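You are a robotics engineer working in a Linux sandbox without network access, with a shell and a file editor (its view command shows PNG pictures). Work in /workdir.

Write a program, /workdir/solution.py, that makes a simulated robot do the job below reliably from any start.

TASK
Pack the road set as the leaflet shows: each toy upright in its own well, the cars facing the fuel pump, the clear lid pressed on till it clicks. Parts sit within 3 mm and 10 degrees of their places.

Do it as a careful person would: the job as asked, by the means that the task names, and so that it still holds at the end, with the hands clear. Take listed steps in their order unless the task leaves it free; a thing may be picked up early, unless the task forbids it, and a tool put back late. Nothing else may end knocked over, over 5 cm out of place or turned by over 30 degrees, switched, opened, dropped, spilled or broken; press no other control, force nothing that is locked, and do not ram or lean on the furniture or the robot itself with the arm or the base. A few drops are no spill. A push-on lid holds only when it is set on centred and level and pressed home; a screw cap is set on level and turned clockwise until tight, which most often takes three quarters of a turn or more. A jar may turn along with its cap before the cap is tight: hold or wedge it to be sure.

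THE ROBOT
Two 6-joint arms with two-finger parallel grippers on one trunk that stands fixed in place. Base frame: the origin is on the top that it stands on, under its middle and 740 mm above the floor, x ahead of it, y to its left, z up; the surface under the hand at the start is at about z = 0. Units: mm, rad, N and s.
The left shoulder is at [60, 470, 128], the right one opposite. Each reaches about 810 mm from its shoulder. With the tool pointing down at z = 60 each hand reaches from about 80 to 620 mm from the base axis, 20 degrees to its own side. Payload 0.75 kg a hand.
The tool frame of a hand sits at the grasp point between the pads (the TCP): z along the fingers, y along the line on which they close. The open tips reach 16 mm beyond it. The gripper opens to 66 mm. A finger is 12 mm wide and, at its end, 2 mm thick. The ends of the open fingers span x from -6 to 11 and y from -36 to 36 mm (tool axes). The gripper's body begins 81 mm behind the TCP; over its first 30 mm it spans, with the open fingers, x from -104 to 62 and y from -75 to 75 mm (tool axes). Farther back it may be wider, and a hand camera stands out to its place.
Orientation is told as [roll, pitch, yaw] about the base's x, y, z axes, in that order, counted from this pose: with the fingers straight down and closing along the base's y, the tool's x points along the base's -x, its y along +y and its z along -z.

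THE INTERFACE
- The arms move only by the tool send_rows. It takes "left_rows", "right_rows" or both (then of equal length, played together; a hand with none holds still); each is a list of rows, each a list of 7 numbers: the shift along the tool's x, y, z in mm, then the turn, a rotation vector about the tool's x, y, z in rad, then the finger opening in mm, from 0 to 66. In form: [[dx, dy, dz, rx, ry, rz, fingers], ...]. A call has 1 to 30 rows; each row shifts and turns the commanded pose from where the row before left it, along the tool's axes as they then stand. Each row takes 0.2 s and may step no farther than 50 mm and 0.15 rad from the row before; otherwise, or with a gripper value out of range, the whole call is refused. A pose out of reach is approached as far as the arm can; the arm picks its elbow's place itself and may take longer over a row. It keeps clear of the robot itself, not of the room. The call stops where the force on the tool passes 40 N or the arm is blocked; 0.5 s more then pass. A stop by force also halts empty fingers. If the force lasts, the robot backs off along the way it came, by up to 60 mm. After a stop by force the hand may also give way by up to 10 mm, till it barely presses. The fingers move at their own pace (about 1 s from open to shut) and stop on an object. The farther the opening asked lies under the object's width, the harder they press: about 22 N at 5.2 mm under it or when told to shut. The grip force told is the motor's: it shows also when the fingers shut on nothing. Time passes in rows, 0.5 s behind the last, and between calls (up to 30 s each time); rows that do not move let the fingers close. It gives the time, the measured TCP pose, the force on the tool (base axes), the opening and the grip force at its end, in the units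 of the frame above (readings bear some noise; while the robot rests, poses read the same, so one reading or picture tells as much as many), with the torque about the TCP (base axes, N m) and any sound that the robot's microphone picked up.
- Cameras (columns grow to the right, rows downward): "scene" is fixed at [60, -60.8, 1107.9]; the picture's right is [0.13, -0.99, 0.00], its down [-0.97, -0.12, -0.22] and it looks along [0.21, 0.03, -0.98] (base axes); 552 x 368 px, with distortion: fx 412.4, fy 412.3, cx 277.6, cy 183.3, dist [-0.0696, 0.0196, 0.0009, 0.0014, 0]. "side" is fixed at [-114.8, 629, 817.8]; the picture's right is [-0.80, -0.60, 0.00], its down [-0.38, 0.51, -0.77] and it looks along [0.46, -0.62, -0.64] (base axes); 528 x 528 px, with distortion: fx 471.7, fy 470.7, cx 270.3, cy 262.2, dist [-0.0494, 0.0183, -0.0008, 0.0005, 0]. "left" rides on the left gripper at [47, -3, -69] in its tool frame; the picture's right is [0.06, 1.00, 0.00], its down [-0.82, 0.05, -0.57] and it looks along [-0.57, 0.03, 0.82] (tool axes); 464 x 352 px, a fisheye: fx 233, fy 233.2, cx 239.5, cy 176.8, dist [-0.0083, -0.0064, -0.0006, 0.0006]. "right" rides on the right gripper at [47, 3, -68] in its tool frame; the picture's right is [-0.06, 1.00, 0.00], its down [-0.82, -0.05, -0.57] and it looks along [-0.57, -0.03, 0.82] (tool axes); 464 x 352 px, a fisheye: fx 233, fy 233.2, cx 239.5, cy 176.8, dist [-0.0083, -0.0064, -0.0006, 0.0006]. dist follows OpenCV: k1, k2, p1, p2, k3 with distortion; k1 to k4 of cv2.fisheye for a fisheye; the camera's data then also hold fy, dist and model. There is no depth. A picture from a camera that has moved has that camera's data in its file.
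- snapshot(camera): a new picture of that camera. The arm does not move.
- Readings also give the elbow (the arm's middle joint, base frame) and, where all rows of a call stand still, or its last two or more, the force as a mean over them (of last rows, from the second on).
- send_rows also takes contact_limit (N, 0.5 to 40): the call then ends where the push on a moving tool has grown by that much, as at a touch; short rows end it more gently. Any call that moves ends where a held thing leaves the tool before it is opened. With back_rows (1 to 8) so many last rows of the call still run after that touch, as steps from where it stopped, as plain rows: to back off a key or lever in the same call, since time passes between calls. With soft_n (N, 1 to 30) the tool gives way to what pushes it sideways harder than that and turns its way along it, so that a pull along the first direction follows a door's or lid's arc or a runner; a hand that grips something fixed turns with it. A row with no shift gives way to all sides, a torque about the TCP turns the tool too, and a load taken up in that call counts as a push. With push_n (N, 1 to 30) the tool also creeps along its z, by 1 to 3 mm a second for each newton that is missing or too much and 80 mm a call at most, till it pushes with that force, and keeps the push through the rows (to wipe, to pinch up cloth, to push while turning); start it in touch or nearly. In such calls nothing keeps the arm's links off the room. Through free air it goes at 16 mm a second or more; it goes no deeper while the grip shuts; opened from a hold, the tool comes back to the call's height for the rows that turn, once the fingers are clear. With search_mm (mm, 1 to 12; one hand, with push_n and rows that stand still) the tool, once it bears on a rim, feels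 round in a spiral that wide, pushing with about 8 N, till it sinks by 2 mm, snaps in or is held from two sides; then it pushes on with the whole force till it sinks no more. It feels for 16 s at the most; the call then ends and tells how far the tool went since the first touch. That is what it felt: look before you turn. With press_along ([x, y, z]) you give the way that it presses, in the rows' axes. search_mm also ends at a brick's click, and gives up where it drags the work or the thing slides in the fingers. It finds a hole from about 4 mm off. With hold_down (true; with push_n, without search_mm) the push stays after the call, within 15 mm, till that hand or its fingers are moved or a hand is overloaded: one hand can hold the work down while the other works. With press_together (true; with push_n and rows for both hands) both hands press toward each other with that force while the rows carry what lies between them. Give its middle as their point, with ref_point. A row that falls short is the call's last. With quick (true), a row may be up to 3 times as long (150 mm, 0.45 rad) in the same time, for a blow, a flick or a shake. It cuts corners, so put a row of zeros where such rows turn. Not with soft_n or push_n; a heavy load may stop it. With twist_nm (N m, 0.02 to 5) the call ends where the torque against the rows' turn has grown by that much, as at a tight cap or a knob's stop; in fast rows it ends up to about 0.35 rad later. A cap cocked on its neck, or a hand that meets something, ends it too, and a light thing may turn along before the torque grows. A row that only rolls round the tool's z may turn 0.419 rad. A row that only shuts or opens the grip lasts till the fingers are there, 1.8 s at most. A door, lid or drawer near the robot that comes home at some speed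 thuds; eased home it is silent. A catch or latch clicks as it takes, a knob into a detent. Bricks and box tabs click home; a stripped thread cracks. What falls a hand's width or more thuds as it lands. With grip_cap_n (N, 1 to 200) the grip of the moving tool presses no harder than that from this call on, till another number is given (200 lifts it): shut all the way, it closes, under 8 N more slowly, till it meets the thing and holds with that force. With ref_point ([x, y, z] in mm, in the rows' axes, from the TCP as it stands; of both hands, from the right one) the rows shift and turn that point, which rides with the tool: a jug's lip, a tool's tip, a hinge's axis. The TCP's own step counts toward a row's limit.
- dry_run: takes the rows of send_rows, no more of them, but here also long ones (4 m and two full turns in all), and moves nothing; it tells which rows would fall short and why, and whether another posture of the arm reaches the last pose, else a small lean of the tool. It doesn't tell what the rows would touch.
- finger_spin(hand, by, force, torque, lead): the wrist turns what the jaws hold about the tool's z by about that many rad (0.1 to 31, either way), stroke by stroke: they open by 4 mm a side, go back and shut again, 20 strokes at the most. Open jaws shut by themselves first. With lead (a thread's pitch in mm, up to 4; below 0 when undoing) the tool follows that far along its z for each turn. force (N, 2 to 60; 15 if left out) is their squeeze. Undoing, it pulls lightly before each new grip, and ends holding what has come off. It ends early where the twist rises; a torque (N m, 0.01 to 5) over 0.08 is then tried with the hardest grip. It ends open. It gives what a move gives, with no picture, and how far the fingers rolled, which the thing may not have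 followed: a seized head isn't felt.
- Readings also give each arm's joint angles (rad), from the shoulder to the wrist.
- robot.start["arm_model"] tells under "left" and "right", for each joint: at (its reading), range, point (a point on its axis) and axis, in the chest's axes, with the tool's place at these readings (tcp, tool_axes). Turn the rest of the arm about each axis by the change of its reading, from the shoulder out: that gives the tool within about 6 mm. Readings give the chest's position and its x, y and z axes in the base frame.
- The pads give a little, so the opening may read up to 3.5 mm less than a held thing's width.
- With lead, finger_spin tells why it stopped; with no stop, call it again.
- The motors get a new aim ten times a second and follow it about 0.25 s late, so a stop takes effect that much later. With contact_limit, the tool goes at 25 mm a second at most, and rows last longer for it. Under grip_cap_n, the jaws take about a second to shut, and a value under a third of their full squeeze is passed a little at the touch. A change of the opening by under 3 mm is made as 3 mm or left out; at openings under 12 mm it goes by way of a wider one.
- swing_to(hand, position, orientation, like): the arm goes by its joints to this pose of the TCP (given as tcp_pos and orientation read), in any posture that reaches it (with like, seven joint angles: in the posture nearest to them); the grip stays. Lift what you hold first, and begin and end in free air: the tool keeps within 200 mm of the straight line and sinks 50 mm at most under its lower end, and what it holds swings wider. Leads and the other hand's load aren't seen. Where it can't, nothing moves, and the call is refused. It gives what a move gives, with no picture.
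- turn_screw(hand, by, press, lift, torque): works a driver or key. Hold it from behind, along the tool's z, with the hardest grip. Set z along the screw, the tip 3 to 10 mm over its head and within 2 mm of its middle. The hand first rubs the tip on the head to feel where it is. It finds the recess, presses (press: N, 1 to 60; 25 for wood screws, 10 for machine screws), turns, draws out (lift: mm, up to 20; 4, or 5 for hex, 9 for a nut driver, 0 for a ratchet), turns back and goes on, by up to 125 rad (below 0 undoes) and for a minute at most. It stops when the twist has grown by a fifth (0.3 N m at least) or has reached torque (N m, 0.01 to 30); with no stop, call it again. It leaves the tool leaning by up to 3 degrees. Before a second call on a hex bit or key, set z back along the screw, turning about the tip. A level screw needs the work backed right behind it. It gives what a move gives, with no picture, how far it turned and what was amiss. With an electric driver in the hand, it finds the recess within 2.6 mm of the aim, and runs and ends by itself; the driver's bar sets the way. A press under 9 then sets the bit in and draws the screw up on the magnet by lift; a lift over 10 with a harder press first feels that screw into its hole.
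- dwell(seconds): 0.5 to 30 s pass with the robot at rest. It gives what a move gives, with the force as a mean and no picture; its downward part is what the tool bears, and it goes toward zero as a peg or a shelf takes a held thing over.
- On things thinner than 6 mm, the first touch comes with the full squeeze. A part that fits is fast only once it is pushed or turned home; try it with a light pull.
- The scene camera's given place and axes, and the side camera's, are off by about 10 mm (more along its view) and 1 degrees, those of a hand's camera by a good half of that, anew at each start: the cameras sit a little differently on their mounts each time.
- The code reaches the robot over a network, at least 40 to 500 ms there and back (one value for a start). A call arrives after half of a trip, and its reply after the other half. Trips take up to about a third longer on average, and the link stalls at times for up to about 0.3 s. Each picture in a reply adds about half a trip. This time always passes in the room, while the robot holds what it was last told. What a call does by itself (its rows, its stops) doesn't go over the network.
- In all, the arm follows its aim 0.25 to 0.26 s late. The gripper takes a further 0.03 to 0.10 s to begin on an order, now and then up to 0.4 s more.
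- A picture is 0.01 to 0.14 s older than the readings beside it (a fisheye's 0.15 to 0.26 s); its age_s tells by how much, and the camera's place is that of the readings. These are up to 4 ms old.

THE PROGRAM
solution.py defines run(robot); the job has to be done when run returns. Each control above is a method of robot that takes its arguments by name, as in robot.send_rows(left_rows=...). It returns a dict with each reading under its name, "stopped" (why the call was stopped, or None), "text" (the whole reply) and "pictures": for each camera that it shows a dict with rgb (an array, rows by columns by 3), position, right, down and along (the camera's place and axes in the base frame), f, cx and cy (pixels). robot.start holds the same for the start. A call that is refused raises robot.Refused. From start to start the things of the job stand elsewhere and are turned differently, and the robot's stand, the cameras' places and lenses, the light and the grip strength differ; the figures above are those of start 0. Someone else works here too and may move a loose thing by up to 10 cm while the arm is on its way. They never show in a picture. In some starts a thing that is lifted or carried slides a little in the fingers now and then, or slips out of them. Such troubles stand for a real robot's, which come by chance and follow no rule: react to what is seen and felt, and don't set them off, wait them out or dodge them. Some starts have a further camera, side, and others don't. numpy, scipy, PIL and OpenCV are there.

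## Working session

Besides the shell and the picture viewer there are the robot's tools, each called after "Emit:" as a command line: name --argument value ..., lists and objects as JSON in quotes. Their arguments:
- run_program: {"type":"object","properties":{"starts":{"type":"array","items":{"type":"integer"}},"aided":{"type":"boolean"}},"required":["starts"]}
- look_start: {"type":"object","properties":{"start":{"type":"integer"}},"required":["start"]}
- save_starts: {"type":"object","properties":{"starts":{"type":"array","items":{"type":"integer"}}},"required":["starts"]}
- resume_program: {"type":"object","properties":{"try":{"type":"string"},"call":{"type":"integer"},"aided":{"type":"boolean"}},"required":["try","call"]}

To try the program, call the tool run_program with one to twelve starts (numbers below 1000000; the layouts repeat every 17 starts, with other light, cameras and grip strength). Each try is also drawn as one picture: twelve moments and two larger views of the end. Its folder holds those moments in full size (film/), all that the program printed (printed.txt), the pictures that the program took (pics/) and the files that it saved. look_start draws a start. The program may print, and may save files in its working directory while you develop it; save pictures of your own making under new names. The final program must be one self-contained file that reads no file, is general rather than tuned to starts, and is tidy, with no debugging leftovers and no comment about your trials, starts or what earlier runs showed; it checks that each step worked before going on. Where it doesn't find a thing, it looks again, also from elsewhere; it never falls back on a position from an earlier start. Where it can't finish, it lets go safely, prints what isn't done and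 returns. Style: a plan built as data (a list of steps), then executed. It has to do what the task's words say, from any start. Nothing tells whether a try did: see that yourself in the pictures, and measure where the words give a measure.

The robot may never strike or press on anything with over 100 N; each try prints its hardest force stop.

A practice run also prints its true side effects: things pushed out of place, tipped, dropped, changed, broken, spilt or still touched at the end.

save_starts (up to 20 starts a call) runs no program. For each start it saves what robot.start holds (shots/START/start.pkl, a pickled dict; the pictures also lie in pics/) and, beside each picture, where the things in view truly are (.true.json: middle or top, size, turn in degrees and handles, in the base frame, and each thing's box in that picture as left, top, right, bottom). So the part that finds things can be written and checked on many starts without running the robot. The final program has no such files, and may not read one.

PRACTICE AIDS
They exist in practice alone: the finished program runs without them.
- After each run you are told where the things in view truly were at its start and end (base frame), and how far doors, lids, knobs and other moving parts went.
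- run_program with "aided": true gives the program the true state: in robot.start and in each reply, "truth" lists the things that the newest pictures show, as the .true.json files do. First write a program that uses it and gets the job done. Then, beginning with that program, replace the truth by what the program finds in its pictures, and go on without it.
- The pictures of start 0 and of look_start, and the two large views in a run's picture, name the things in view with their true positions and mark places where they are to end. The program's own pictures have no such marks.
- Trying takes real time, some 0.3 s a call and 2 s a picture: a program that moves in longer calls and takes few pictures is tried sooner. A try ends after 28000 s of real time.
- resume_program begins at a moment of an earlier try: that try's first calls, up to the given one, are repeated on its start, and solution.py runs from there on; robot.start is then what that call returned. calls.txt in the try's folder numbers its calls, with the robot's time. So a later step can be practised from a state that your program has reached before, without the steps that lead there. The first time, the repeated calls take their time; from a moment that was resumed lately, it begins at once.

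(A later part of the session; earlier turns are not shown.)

```bash
cd /workdir && ls && wc -l src/*.py
```

```text
an1.py
an10.py
an2.py
an3.py
an4.py
an5.py
an6.py
an7.py
an8.py
an9.py
b1.py
b10.py
b11.py
b12.py
b2.py
b3.py
b4.py
b5.py
b6.py
b7.py
b8.py
b9.py
build.sh
c1.py
c10.py
c11.py
c12.py
c2.py
c3.py
c4.py
c5.py
c6.py
c7.py
c8.py
c9.py
cal5.pkl
cal6.pkl
cam0.py
close.pkl
col.pkl
cross.pkl
d1.py
d2.py
d3.py
des.py
des2.py
dev.py
dims.pkl
e1.py
e2.py
e3.py
e4.py
e5.py
e6.py
e7.py
ed.py
fing.pkl
h1.py
h2.py
kin0.py
lib.py
lib_old.py
load.py
m1.py
mont.py
pics
plot.py
pm.py
poses0.pkl
rl.py
runs
shots
solution.py
src
src_v1
start0
su.py
sv.py
t1.py
t2.py
tab.py
tr.py
tray0.py
v
w1.py
w2.py
w3.py
world18.pkl
world20.pkl
world21.pkl
world23.pkl
world25.pkl
world26.pkl
world31.pkl
world32.pkl
xlib.py
  110 src/10_geometry.py
  205 src/20_pictures.py
   47 src/22_colours.py
  170 src/25_shapes.py
  127 src/30_base.py
  100 src/35_toys.py
  188 src/40_arm.py
   50 src/45_calibration.py
  138 src/50_world.py
  187 src/55_search.py
  183 src/60_planner.py
  372 src/70_packer.py
   45 src/90_main.py
 1922 total
```

```bash
cd /workdir && cat src/70_packer.py
```

```text
# ---------------------------------------------------------------- the robot at work

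# Where each hand looks over the table from: tool place, yaw and reach-out (degrees).
SURVEY_VIEWS = {
    "right": [((120, -170, 200), 0, -10), ((370, -60, 180), 0, 15), ((370, -300, 180), 0, 15), ((220, -300, 190), 60, -10),
              ((330, -460, 150), 75, 20), ((380, -440, 170), 105, 0), ((380, -220, 190), 165, -10),
              ((180, -230, 190), -150, 20), ((430, -340, 160), 180, -10)],
    "left": [((370, 280, 200), -135, 0), ((130, 180, 160), -90, 20), ((160, -10, 200), 15, -10), ((370, 150, 190), 0, 10),
             ((280, 300, 190), 0, 0)],
}
TOY_GRID = table_grid(range(0, 600, 4), range(-560, 400, 4), range(12, 56, 8))
BASE_GRID = table_grid(range(-140, 141, 4), range(-84, 85, 4), range(4, 40, 8))
LID_GRID = table_grid(range(150, 520, 4), range(-100, 520, 4), [MAT_TOP + LID_HEIGHT + 10])
KNOWN = np.array([0.15, 0.15, 3, 120, 120, 5])
GRIPPED = np.array([2, 4, 1.6, 90, 45, 90])
SLIPPED = np.array([0.6, 4, 0.6, 45, 10, 45])
SAFE_HEIGHT = 78.0


class Packer:
    """Does the steps of the job. Each step checks its outcome and raises Trouble if it fails."""

    def __init__(self, robot):
        self.robot = robot
        self.arms = [Arm(robot, "right"), Arm(robot, "left")]
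        self.world = World(self.arms)
        self.work_place = None

    # Moving and looking.

    def travel(self, arm, pose, rest=1):
        """Take an arm and its load to a tool pose over the toys' heads, with the other arm out of the way."""
        for other in self.arms:
            if other is not arm:
                self.park(other)
        self.fly(arm, pose, rest)

    def fly(self, arm, pose, rest):
        points = hand_points(arm.width if arm.held else arm.opening)
        if arm.held:
            points = np.vstack([points, apply(arm.grip, arm.held.shape.cover)])
        up, down = (SAFE_HEIGHT - apply(end, points)[:, 2].min() for end in (arm.forward(arm.goal), pose))
        if up > 4:
            arm.rise(up)
        above = arm.within_reach(shift(Z * down) @ pose, 0) if down > 4 else pose
        path = route(arm, arm.inverse(above), points, self.world.floors + self.world.obstacles(arm.held))
        arm.run(path, rest=0 if down > 4 else rest)
        if down > 4:
            arm.move(shift(Z * down / 2) @ pose, pose, speed=12, rest=rest)

    def park(self, arm):
        if abs(arm.goal - arm.inverse(parked(arm))).max() > 0.1:
            self.fly(arm, parked(arm), 0)

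    def look(self, arm):
        picture = arm.look()
        picture.hide_fingers(inv(arm.mount))
        return picture

    def look_from(self, arm, pose):
        if arm.pose[2, 3] < SAFE_HEIGHT:
            arm.rise(SAFE_HEIGHT + 16 - arm.pose[2, 3])
        arm.opening = OPEN
        self.travel(arm, arm.within_reach(pose))
        return self.look(arm)

    def look_at(self, point, count=3, turn=0.0):
        """Pictures of a place from several sides, with whichever hand gets there best."""
        pictures = []
        for yaw in turn + np.arange(count) * 2 * np.pi / count:
            choices = []
            for arm, reach_out, back in itertools.product(self.arms, (-20, 0, 20), (50, 90)):
                pose = tool_pose(point * [1, 1, 0] + frame(Z * yaw)[:3, 0] * -back + Z * 135, yaw, reach_out * DEG)
                q = arm.inverse(pose)
                if arm.room(q) > 0.05 and clearance(arm, q[None], hand_points(OPEN), self.world.obstacles())[0] > 15:
                    choices.append((abs(reach_out) / 20 + back / 40 + np.linalg.norm(arm.pose[:3, 3] - point) / 150, arm, pose))
            if choices:
                pictures.append(self.look_from(*min(choices, key=lambda choice: choice[0])[1:]))
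        return pictures

    def overview(self):
        return Picture(self.robot.snapshot(camera="scene")["pictures"]["scene"])

    # Getting ready.

    def clear_the_view(self):
        for arm in self.arms:
            arm.anchor()
            arm.rise(max(240 - arm.pose[2, 3], 0), speed=30)
        for arm in self.arms:
            self.park(arm)

    def locate_base(self):
        """The base's rough pose: from the scene camera, or else from the hands' cameras."""
        for arm in [None] + self.arms:
            picture = self.look_from(arm, tool_pose([300, arm.side * 90, 230], 0)) if arm else self.overview()
            seen, count, in_view = search_base(picture, inv(picture.pose) @ shift(340, 0, BASE_TOP), 170, np.arange(0, 360, 5) * DEG)
            note("locate", count=count, share=count / (in_view + 1))  #DEV
            if count > max(200, in_view / 2):
                return level_base(picture.pose @ seen)
        raise Trouble("the base is nowhere to be seen")

    def sight_for_calibration(self, arm, base):
        """Pictures of the base from several sides with its pose in each, and the tool's pose in the camera's frame."""
        pictures = []
        for view in CALIBRATION_VIEWS:
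            self.travel(arm, calibration_pose(arm, base, view))
            pictures.append(arm.look())
        self.park(arm)
        fingers, _ = find_fingers(pictures, inv(arm.read_mount))
        sightings = []
        for picture in pictures:
            picture.hide_fingers(fingers)
            seen, count, in_view = search_base(picture, inv(picture.pose) @ base, 100, np.arange(-16, 17, 4) * DEG, (-15, 15))
            if count > 0.6 * in_view:
                sightings.append((picture, seen))
        return sightings, fingers

    def calibrate(self):
        """Learn where the hands and their cameras truly are, by looking at the base."""
        before = self.locate_base()
        sightings, fingers = zip(*(self.sight_for_calibration(arm, before) for arm in self.arms))
        if np.linalg.norm(difference(before, self.locate_base()) * [1, 1, 0, 0, 0, 150]) > 4:
            raise Trouble("the base has been moved")
        if min(map(len, sightings)) < 4:
            raise Trouble("the base shows too seldom in the hands' cameras")
        fits, pose, misfits = solve_calibration(sum(sightings, []), dict(zip(self.arms, fingers)))
        note("cal", fits={a.name: (f[0], f[1], a.read_mount) for a, f in fits.items()}, base=pose, misfit=misfits.max(), white=[base_white(s) for s in sightings])  #DEV
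        if np.median(misfits) > 1.5:
            raise Trouble("the sightings of the base do not agree")
        for arm, seen in zip(self.arms, sightings):
            arm.goal = arm.goal + fits[arm][0] - arm.offsets
            (arm.offsets, arm.mount), arm.white = fits[arm], base_white(seen)
        self.world.base = Thing("base", BASE_BLOCK, pose)

    def survey_pictures(self, turn=0.0):
        return [self.look_from(arm, tool_pose(at, (yaw + turn) * DEG, reach_out * DEG))
                for arm in self.arms for at, yaw, reach_out in SURVEY_VIEWS[arm.name]]

    def survey(self):
        """Find the toys, the lid and what stands around them."""
        world, pictures = self.world, self.survey_pictures()
        if find_scenery(world, pictures):
            world.unexplored = None
        lid = find_lid(pictures, world.fixtures, LID_GRID)
        world.lid = Thing("lid", LID, lid)
        self.take_stock(pictures)
        note("survey", world=dump(world), missing=world.missing(), merit=min(t.merit for t in world.toys))  #DEV

    # Keeping track.

    def sight_base(self, picture):
        """Measure the base's pose in a close picture; gives it as this arm sees it, or None."""
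        world = self.world
        mask = without_things(picture, [toy for toy in world.toys if toy.well or toy is picture.arm.held], 2)
        expected = inv(picture.pose) @ world.base.pose

        def prior(trial):
            return difference(expected, trial) * [0.02, 0.02, 0.5, 300, 300, 10]

        seen, count, in_view = fit_base(picture, expected, (7, 5, 3, 2, 2), mask, prior)
        note("base", pose=picture.pose @ seen, was=world.base.pose, count=count, share=count / (in_view + 1))  #DEV
        if in_view < FEWEST_POINTS:
            return world.base.pose
        if count < 0.6 * in_view:
            return None
        world.move_base(picture.pose @ seen)
        return picture.pose @ seen

    def follow_base(self, pictures):
        """Look for the base in the pictures that should show it, in case it has been moved."""
        world = self.world
        rims = apply(world.base.pose, RIM_POINTS)
        showing = sorted(pictures, key=lambda p: -sample(p.clear, p.pixels(rims)).mean() / np.linalg.norm(p.pose[:3, 3] - rims.mean(0)))
        showing = [p for p in showing[:3] if sample(p.clear, p.pixels(rims)).mean() > 0.4]
        if any(self.sight_base(picture) is not None for picture in showing):
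            return
        for picture in showing:
            seen, count, _ = search_base(picture, inv(picture.pose) @ world.base.pose, 140, np.arange(-48, 49, 4) * DEG)
            note("search base", count=count, pose=difference(world.base.pose, picture.pose @ seen))  #DEV
            if count > 100:
                world.move_base(picture.pose @ seen)
                self.sight_base(picture)
                return

    def track(self, toy, pictures):
        """Check a resting toy against pictures and refine its pose; None if too little of it shows."""
        kind, views = toy.shape, views_of(self.world, toy.shape, toy.centre, pictures, toy, 3)
        if max((shown(toy, view) for view in views), default=0) < 0.5:
            return None
        fits = [judge(kind, toy.pose, views, KNOWN, reaches=(6, 4, 3, 2, 2))]
        if fits[0][1] < SURE + 0.16 and not toy.well:
            fits.append(judge(kind, climb(kind, [toy.pose] * 6, views, [5, 5, 0, 0, 0, 0.15], (6, 3, 1, 1)), views, KNOWN))
        pose, merit = max(fits, key=lambda fit: fit[1])
        note("track", name=toy.name, pose=pose, was=toy.pose, merit=merit, packed=bool(toy.well), views=len(views))  #DEV
        if toy.well:
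            return bool(merit > SURE - 0.06 and np.linalg.norm(apply(pose, kind.centre) - toy.centre) < 4)
        if merit > SURE - 0.06:
            toy.pose = pose
        return bool(merit > SURE - 0.06)

    def take_stock(self, pictures):
        """Bring the world up to date with new pictures: forget the toys that are gone, and find the missing."""
        world = self.world
        self.follow_base(pictures)
        world.toys = [toy for toy in world.toys if self.track(toy, pictures) is not False]
        find_toys(world, pictures, TOY_GRID, [world.base])
        find_toys(world, pictures, (apply(world.base.pose, BASE_GRID)).astype(np.float32))
        for toy in world.toys:
            toy.well = toy.well or world.well_under(toy)
        world.move_base(world.base.pose)
        note("stock", world=dump(world), missing=world.missing())  #DEV

    def sight_held(self, picture, expected, lowest=-np.inf):
        """Measure how the toy sits in the fingers, given the grip that is expected; gives its pose."""
        arm = picture.arm
        toy, kind, pose, pinch = arm.held, arm.held.shape, arm.pose @ expected, arm.pose @ shift(CONTACT)
        alike = [other for other in self.world.toys if other.shape.colour == kind.colour and other is not toy]
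        views = [View(picture, without_things(picture, alike), lowest)]
        options = dict(expected=pose, axes=pinch)
        fits = [judge(kind, pose, views, GRIPPED, reaches=(5, 4, 3, 2, 2), **options)]
        if fits[0][1] < SURE + 0.25:
            across = unit(np.cross(Y, CONTACT - arm.mount[:3, 3]))
            slips = np.array([pinch @ frame(Y * turn * DEG, across * way) @ inv(pinch) @ pose
                              for turn in range(-40, 41, 5) for way in range(-10, 11, 2)])
            slipped, merit = judge(kind, slips[kind.score(slips, views)[0].argmax()], views, SLIPPED, **options)
            fits.append((slipped, merit - 0.12))
        found, merit = max(fits, key=lambda fit: fit[1])
        note("held", name=toy.name, pose=found, was=pose, merit=merit, merits=[f[1] for f in fits], tool=arm.pose, lowest=lowest)  #DEV
        if merit < SURE - 0.16:
            raise Trouble(f"the {toy.name} does not show in the fingers")
        toy.pose, arm.grip = found, inv(arm.pose) @ found
        return found

    # Picking and placing.

    def pick(self, transfer):
        """Look at the toy from above, pinch it and lift it."""
        arm, toy = transfer.arm, transfer.toy
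        self.work_place = toy.centre
        in_toy = inv(toy.pose) @ transfer.source @ transfer.grasp
        tool = toy.pose @ in_toy
        rise = max(SAFE_HEIGHT + 4 - apply(tool, CONTACT)[2], 45)
        if self.track(toy, [self.look_from(arm, shift(Z * rise) @ tool)]) is False:
            raise Trouble(f"the {toy.name} is not where it was")
        tool = toy.pose @ in_toy
        arm.opening = min(transfer.width + PICK_GAP, OPEN)
        arm.move(shift(Z * (rise - 8)) @ tool, speed=8, rest=2)
        arm.move(shift(Z * 28) @ tool, shift(Z * 14) @ tool, tool, speed=12, rest=1)
        note("at", want=tool, got=arm.pose, miss=difference(tool, arm.pose))  #DEV
        arm.set_fingers(0)
        note("grip", width=arm.width, want=transfer.width)  #DEV
        if not -4.5 < arm.width - transfer.width < 4:
            raise Trouble(f"the fingers missed the {toy.name}")
        grip = inv(arm.pose) @ toy.pose @ in_toy @ inv(transfer.grasp)
        arm.held, arm.grip = toy, shift(-Y * apply(grip @ transfer.grasp, CONTACT)[1]) @ grip
        arm.rise(rise, speed=16)

    def release(self, arm, gap):
        arm.held = None
        arm.set_fingers(arm.width + gap)
        arm.rise(50, speed=14, rest=1)

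    def set_down(self, arm, target):
        """Stand or lay the held toy on the table or the mat."""
        toy = arm.held
        self.travel(arm, shift(Z * 20) @ target @ inv(arm.grip))
        self.work_place = target[:3, 3]
        self.sight_held(self.look(arm), arm.grip)
        arm.trim()
        tool = target @ inv(arm.grip)
        arm.move(shift(Z * 8) @ tool, tool, speed=6, rest=1)
        toy.pose = target
        self.release(arm, PICK_GAP + 2)

    def check_hold(self, arm, well, grip, lowest=-np.inf):
        """From one picture: the base's pose, and the held toy's pose in the base's frame."""
        picture = self.look(arm)
        base = self.sight_base(picture)
        if base is None:
            raise Trouble("the base is not where it was")
        return base, inv(base) @ self.sight_held(picture, grip, lowest)

    def insert(self, arm, well, target):
        """Tip the held toy into its well, steering by the hand's camera."""
        toy, world = arm.held, self.world
        turn = inv(world.base.pose @ well.seat) @ target
        for attempt in range(3):
            entries = best_entries(world, arm, well, turn)
            entry, grip = entries[attempt % len(entries)], arm.grip
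            self.travel(arm, shift(Z * 4) @ world.base.pose @ entry[0] @ inv(grip))
            self.work_place = apply(world.base.pose, well.seat[:3, 3])
            base, pose = self.check_hold(arm, well, grip)
            note("hover", off=difference(entry[0], pose), tilt=rotvec(entry[0] @ inv(turn)), lag=difference(arm.forward(arm.goal), arm.pose), entry=entry, base=base)  #DEV
            arm.trim()
            tools = base @ entry @ inv(arm.grip)
            arm.run(arm.line(tools[:2], 5) + arm.line(tools[1:], 2.5, tools[1]), rest=1)
            note("down", force=arm.reply[f"{arm.name}_contact_force"], lag=arm.pose[:3, 3] - arm.forward(arm.goal)[:3, 3])  #DEV
            base, pose = self.check_hold(arm, well, arm.grip, BASE_TOP + 0.5)
            miss = difference(well.seat, pose @ inv(turn))
            note("seat", off=miss)  #DEV
            if miss[2] < WELL_DEPTH - 5 and np.hypot(*miss[:2]) < 3.5 and np.hypot(*miss[3:5]) < 10 * DEG:
                arm.rise(1 - miss[2], speed=3)
                toy.well, toy.pose = well, world.base.pose @ well.seat
                self.release(arm, RELEASE_GAP + 2)
                note("released", name=toy.name, attempt=attempt)  #DEV
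                picture = self.look(arm)
                self.sight_base(picture)
                if self.track(toy, [picture]) is False:
                    raise Trouble(f"the {toy.name} does not sit in its well")
                return
            arm.rise(25, speed=6)
        raise Trouble(f"the {toy.name} would not go into its well")

    def loose_toys(self, name):
        """The toys of a kind that are still to be packed; looks all over the table again if none is known."""
        world = self.world
        for turn in (None, 25, -25):
            if turn:
                self.take_stock(self.survey_pictures(turn))
            toys = [toy for toy in world.toys if toy.name == name and not toy.well]
            if toys:
                return [toy for toy in toys if world.floor_levels(toy.centre[None])[0] == BASE_TOP] or toys
        raise Trouble(f"the {name} is nowhere to be seen")

    def pack(self, well):
        """Bring a toy into the well, setting it down on the way where it needs another grip or the other arm."""
        for _ in range(6):
            if any(toy.well is well for toy in self.world.toys):
                return
            transfer = best_transfer(self.world, self.arms, self.loose_toys(well.toy), well)
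            if transfer is None:
                raise Trouble(f"there is no way to take the {well.toy}")
            note("plan", name=well.toy, arm=transfer.arm.name, cost=transfer.cost, well=bool(transfer.well), width=transfer.width, tool=transfer.target @ transfer.grasp, source=transfer.source)  #DEV
            self.pick(transfer)
            if transfer.well:
                self.insert(transfer.arm, well, transfer.target)
            else:
                self.set_down(transfer.arm, transfer.target)
        raise Trouble(f"the {well.toy} did not get to its well")

    def pack_next(self, wells, number):
        """Fill the far wells of a leaflet's step first, so that the near toys are not in the way."""
        eye = apply(inv(self.world.base.pose), self.arms[0].shoulder)
        self.pack(sorted(wells, key=lambda well: -np.linalg.norm(well.seat[:3, 3] - eye))[number])

    # After trouble.

    def free_hands(self):
        """Bring the hands up and empty them, setting down what they still hold."""
        for arm in self.arms:
            if not arm.anchored:
                self.work_place = arm.pose[:3, 3]
            if arm.held and arm.width < 2.5:
                self.world.toys.remove(arm.held)
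                arm.held = None
            if not arm.held and arm.pose[2, 3] < SAFE_HEIGHT + 16:
                arm.set_fingers(max(arm.width, 20) + RELEASE_GAP if arm.opening == 0 else arm.width)
            if not arm.anchored:
                arm.rise(45, speed=10, rest=1)
                arm.anchor()
            if arm.held:
                self.set_down(arm, best_set_down(self.world, arm))

    def recover(self):
        """Empty the hands and look at what has happened."""
        places = [self.work_place]
        self.free_hands()
        if self.world.mat and places[0] is not None:
            self.take_stock(self.look_at(places[0], 3, np.random.uniform(0, 2)))
```

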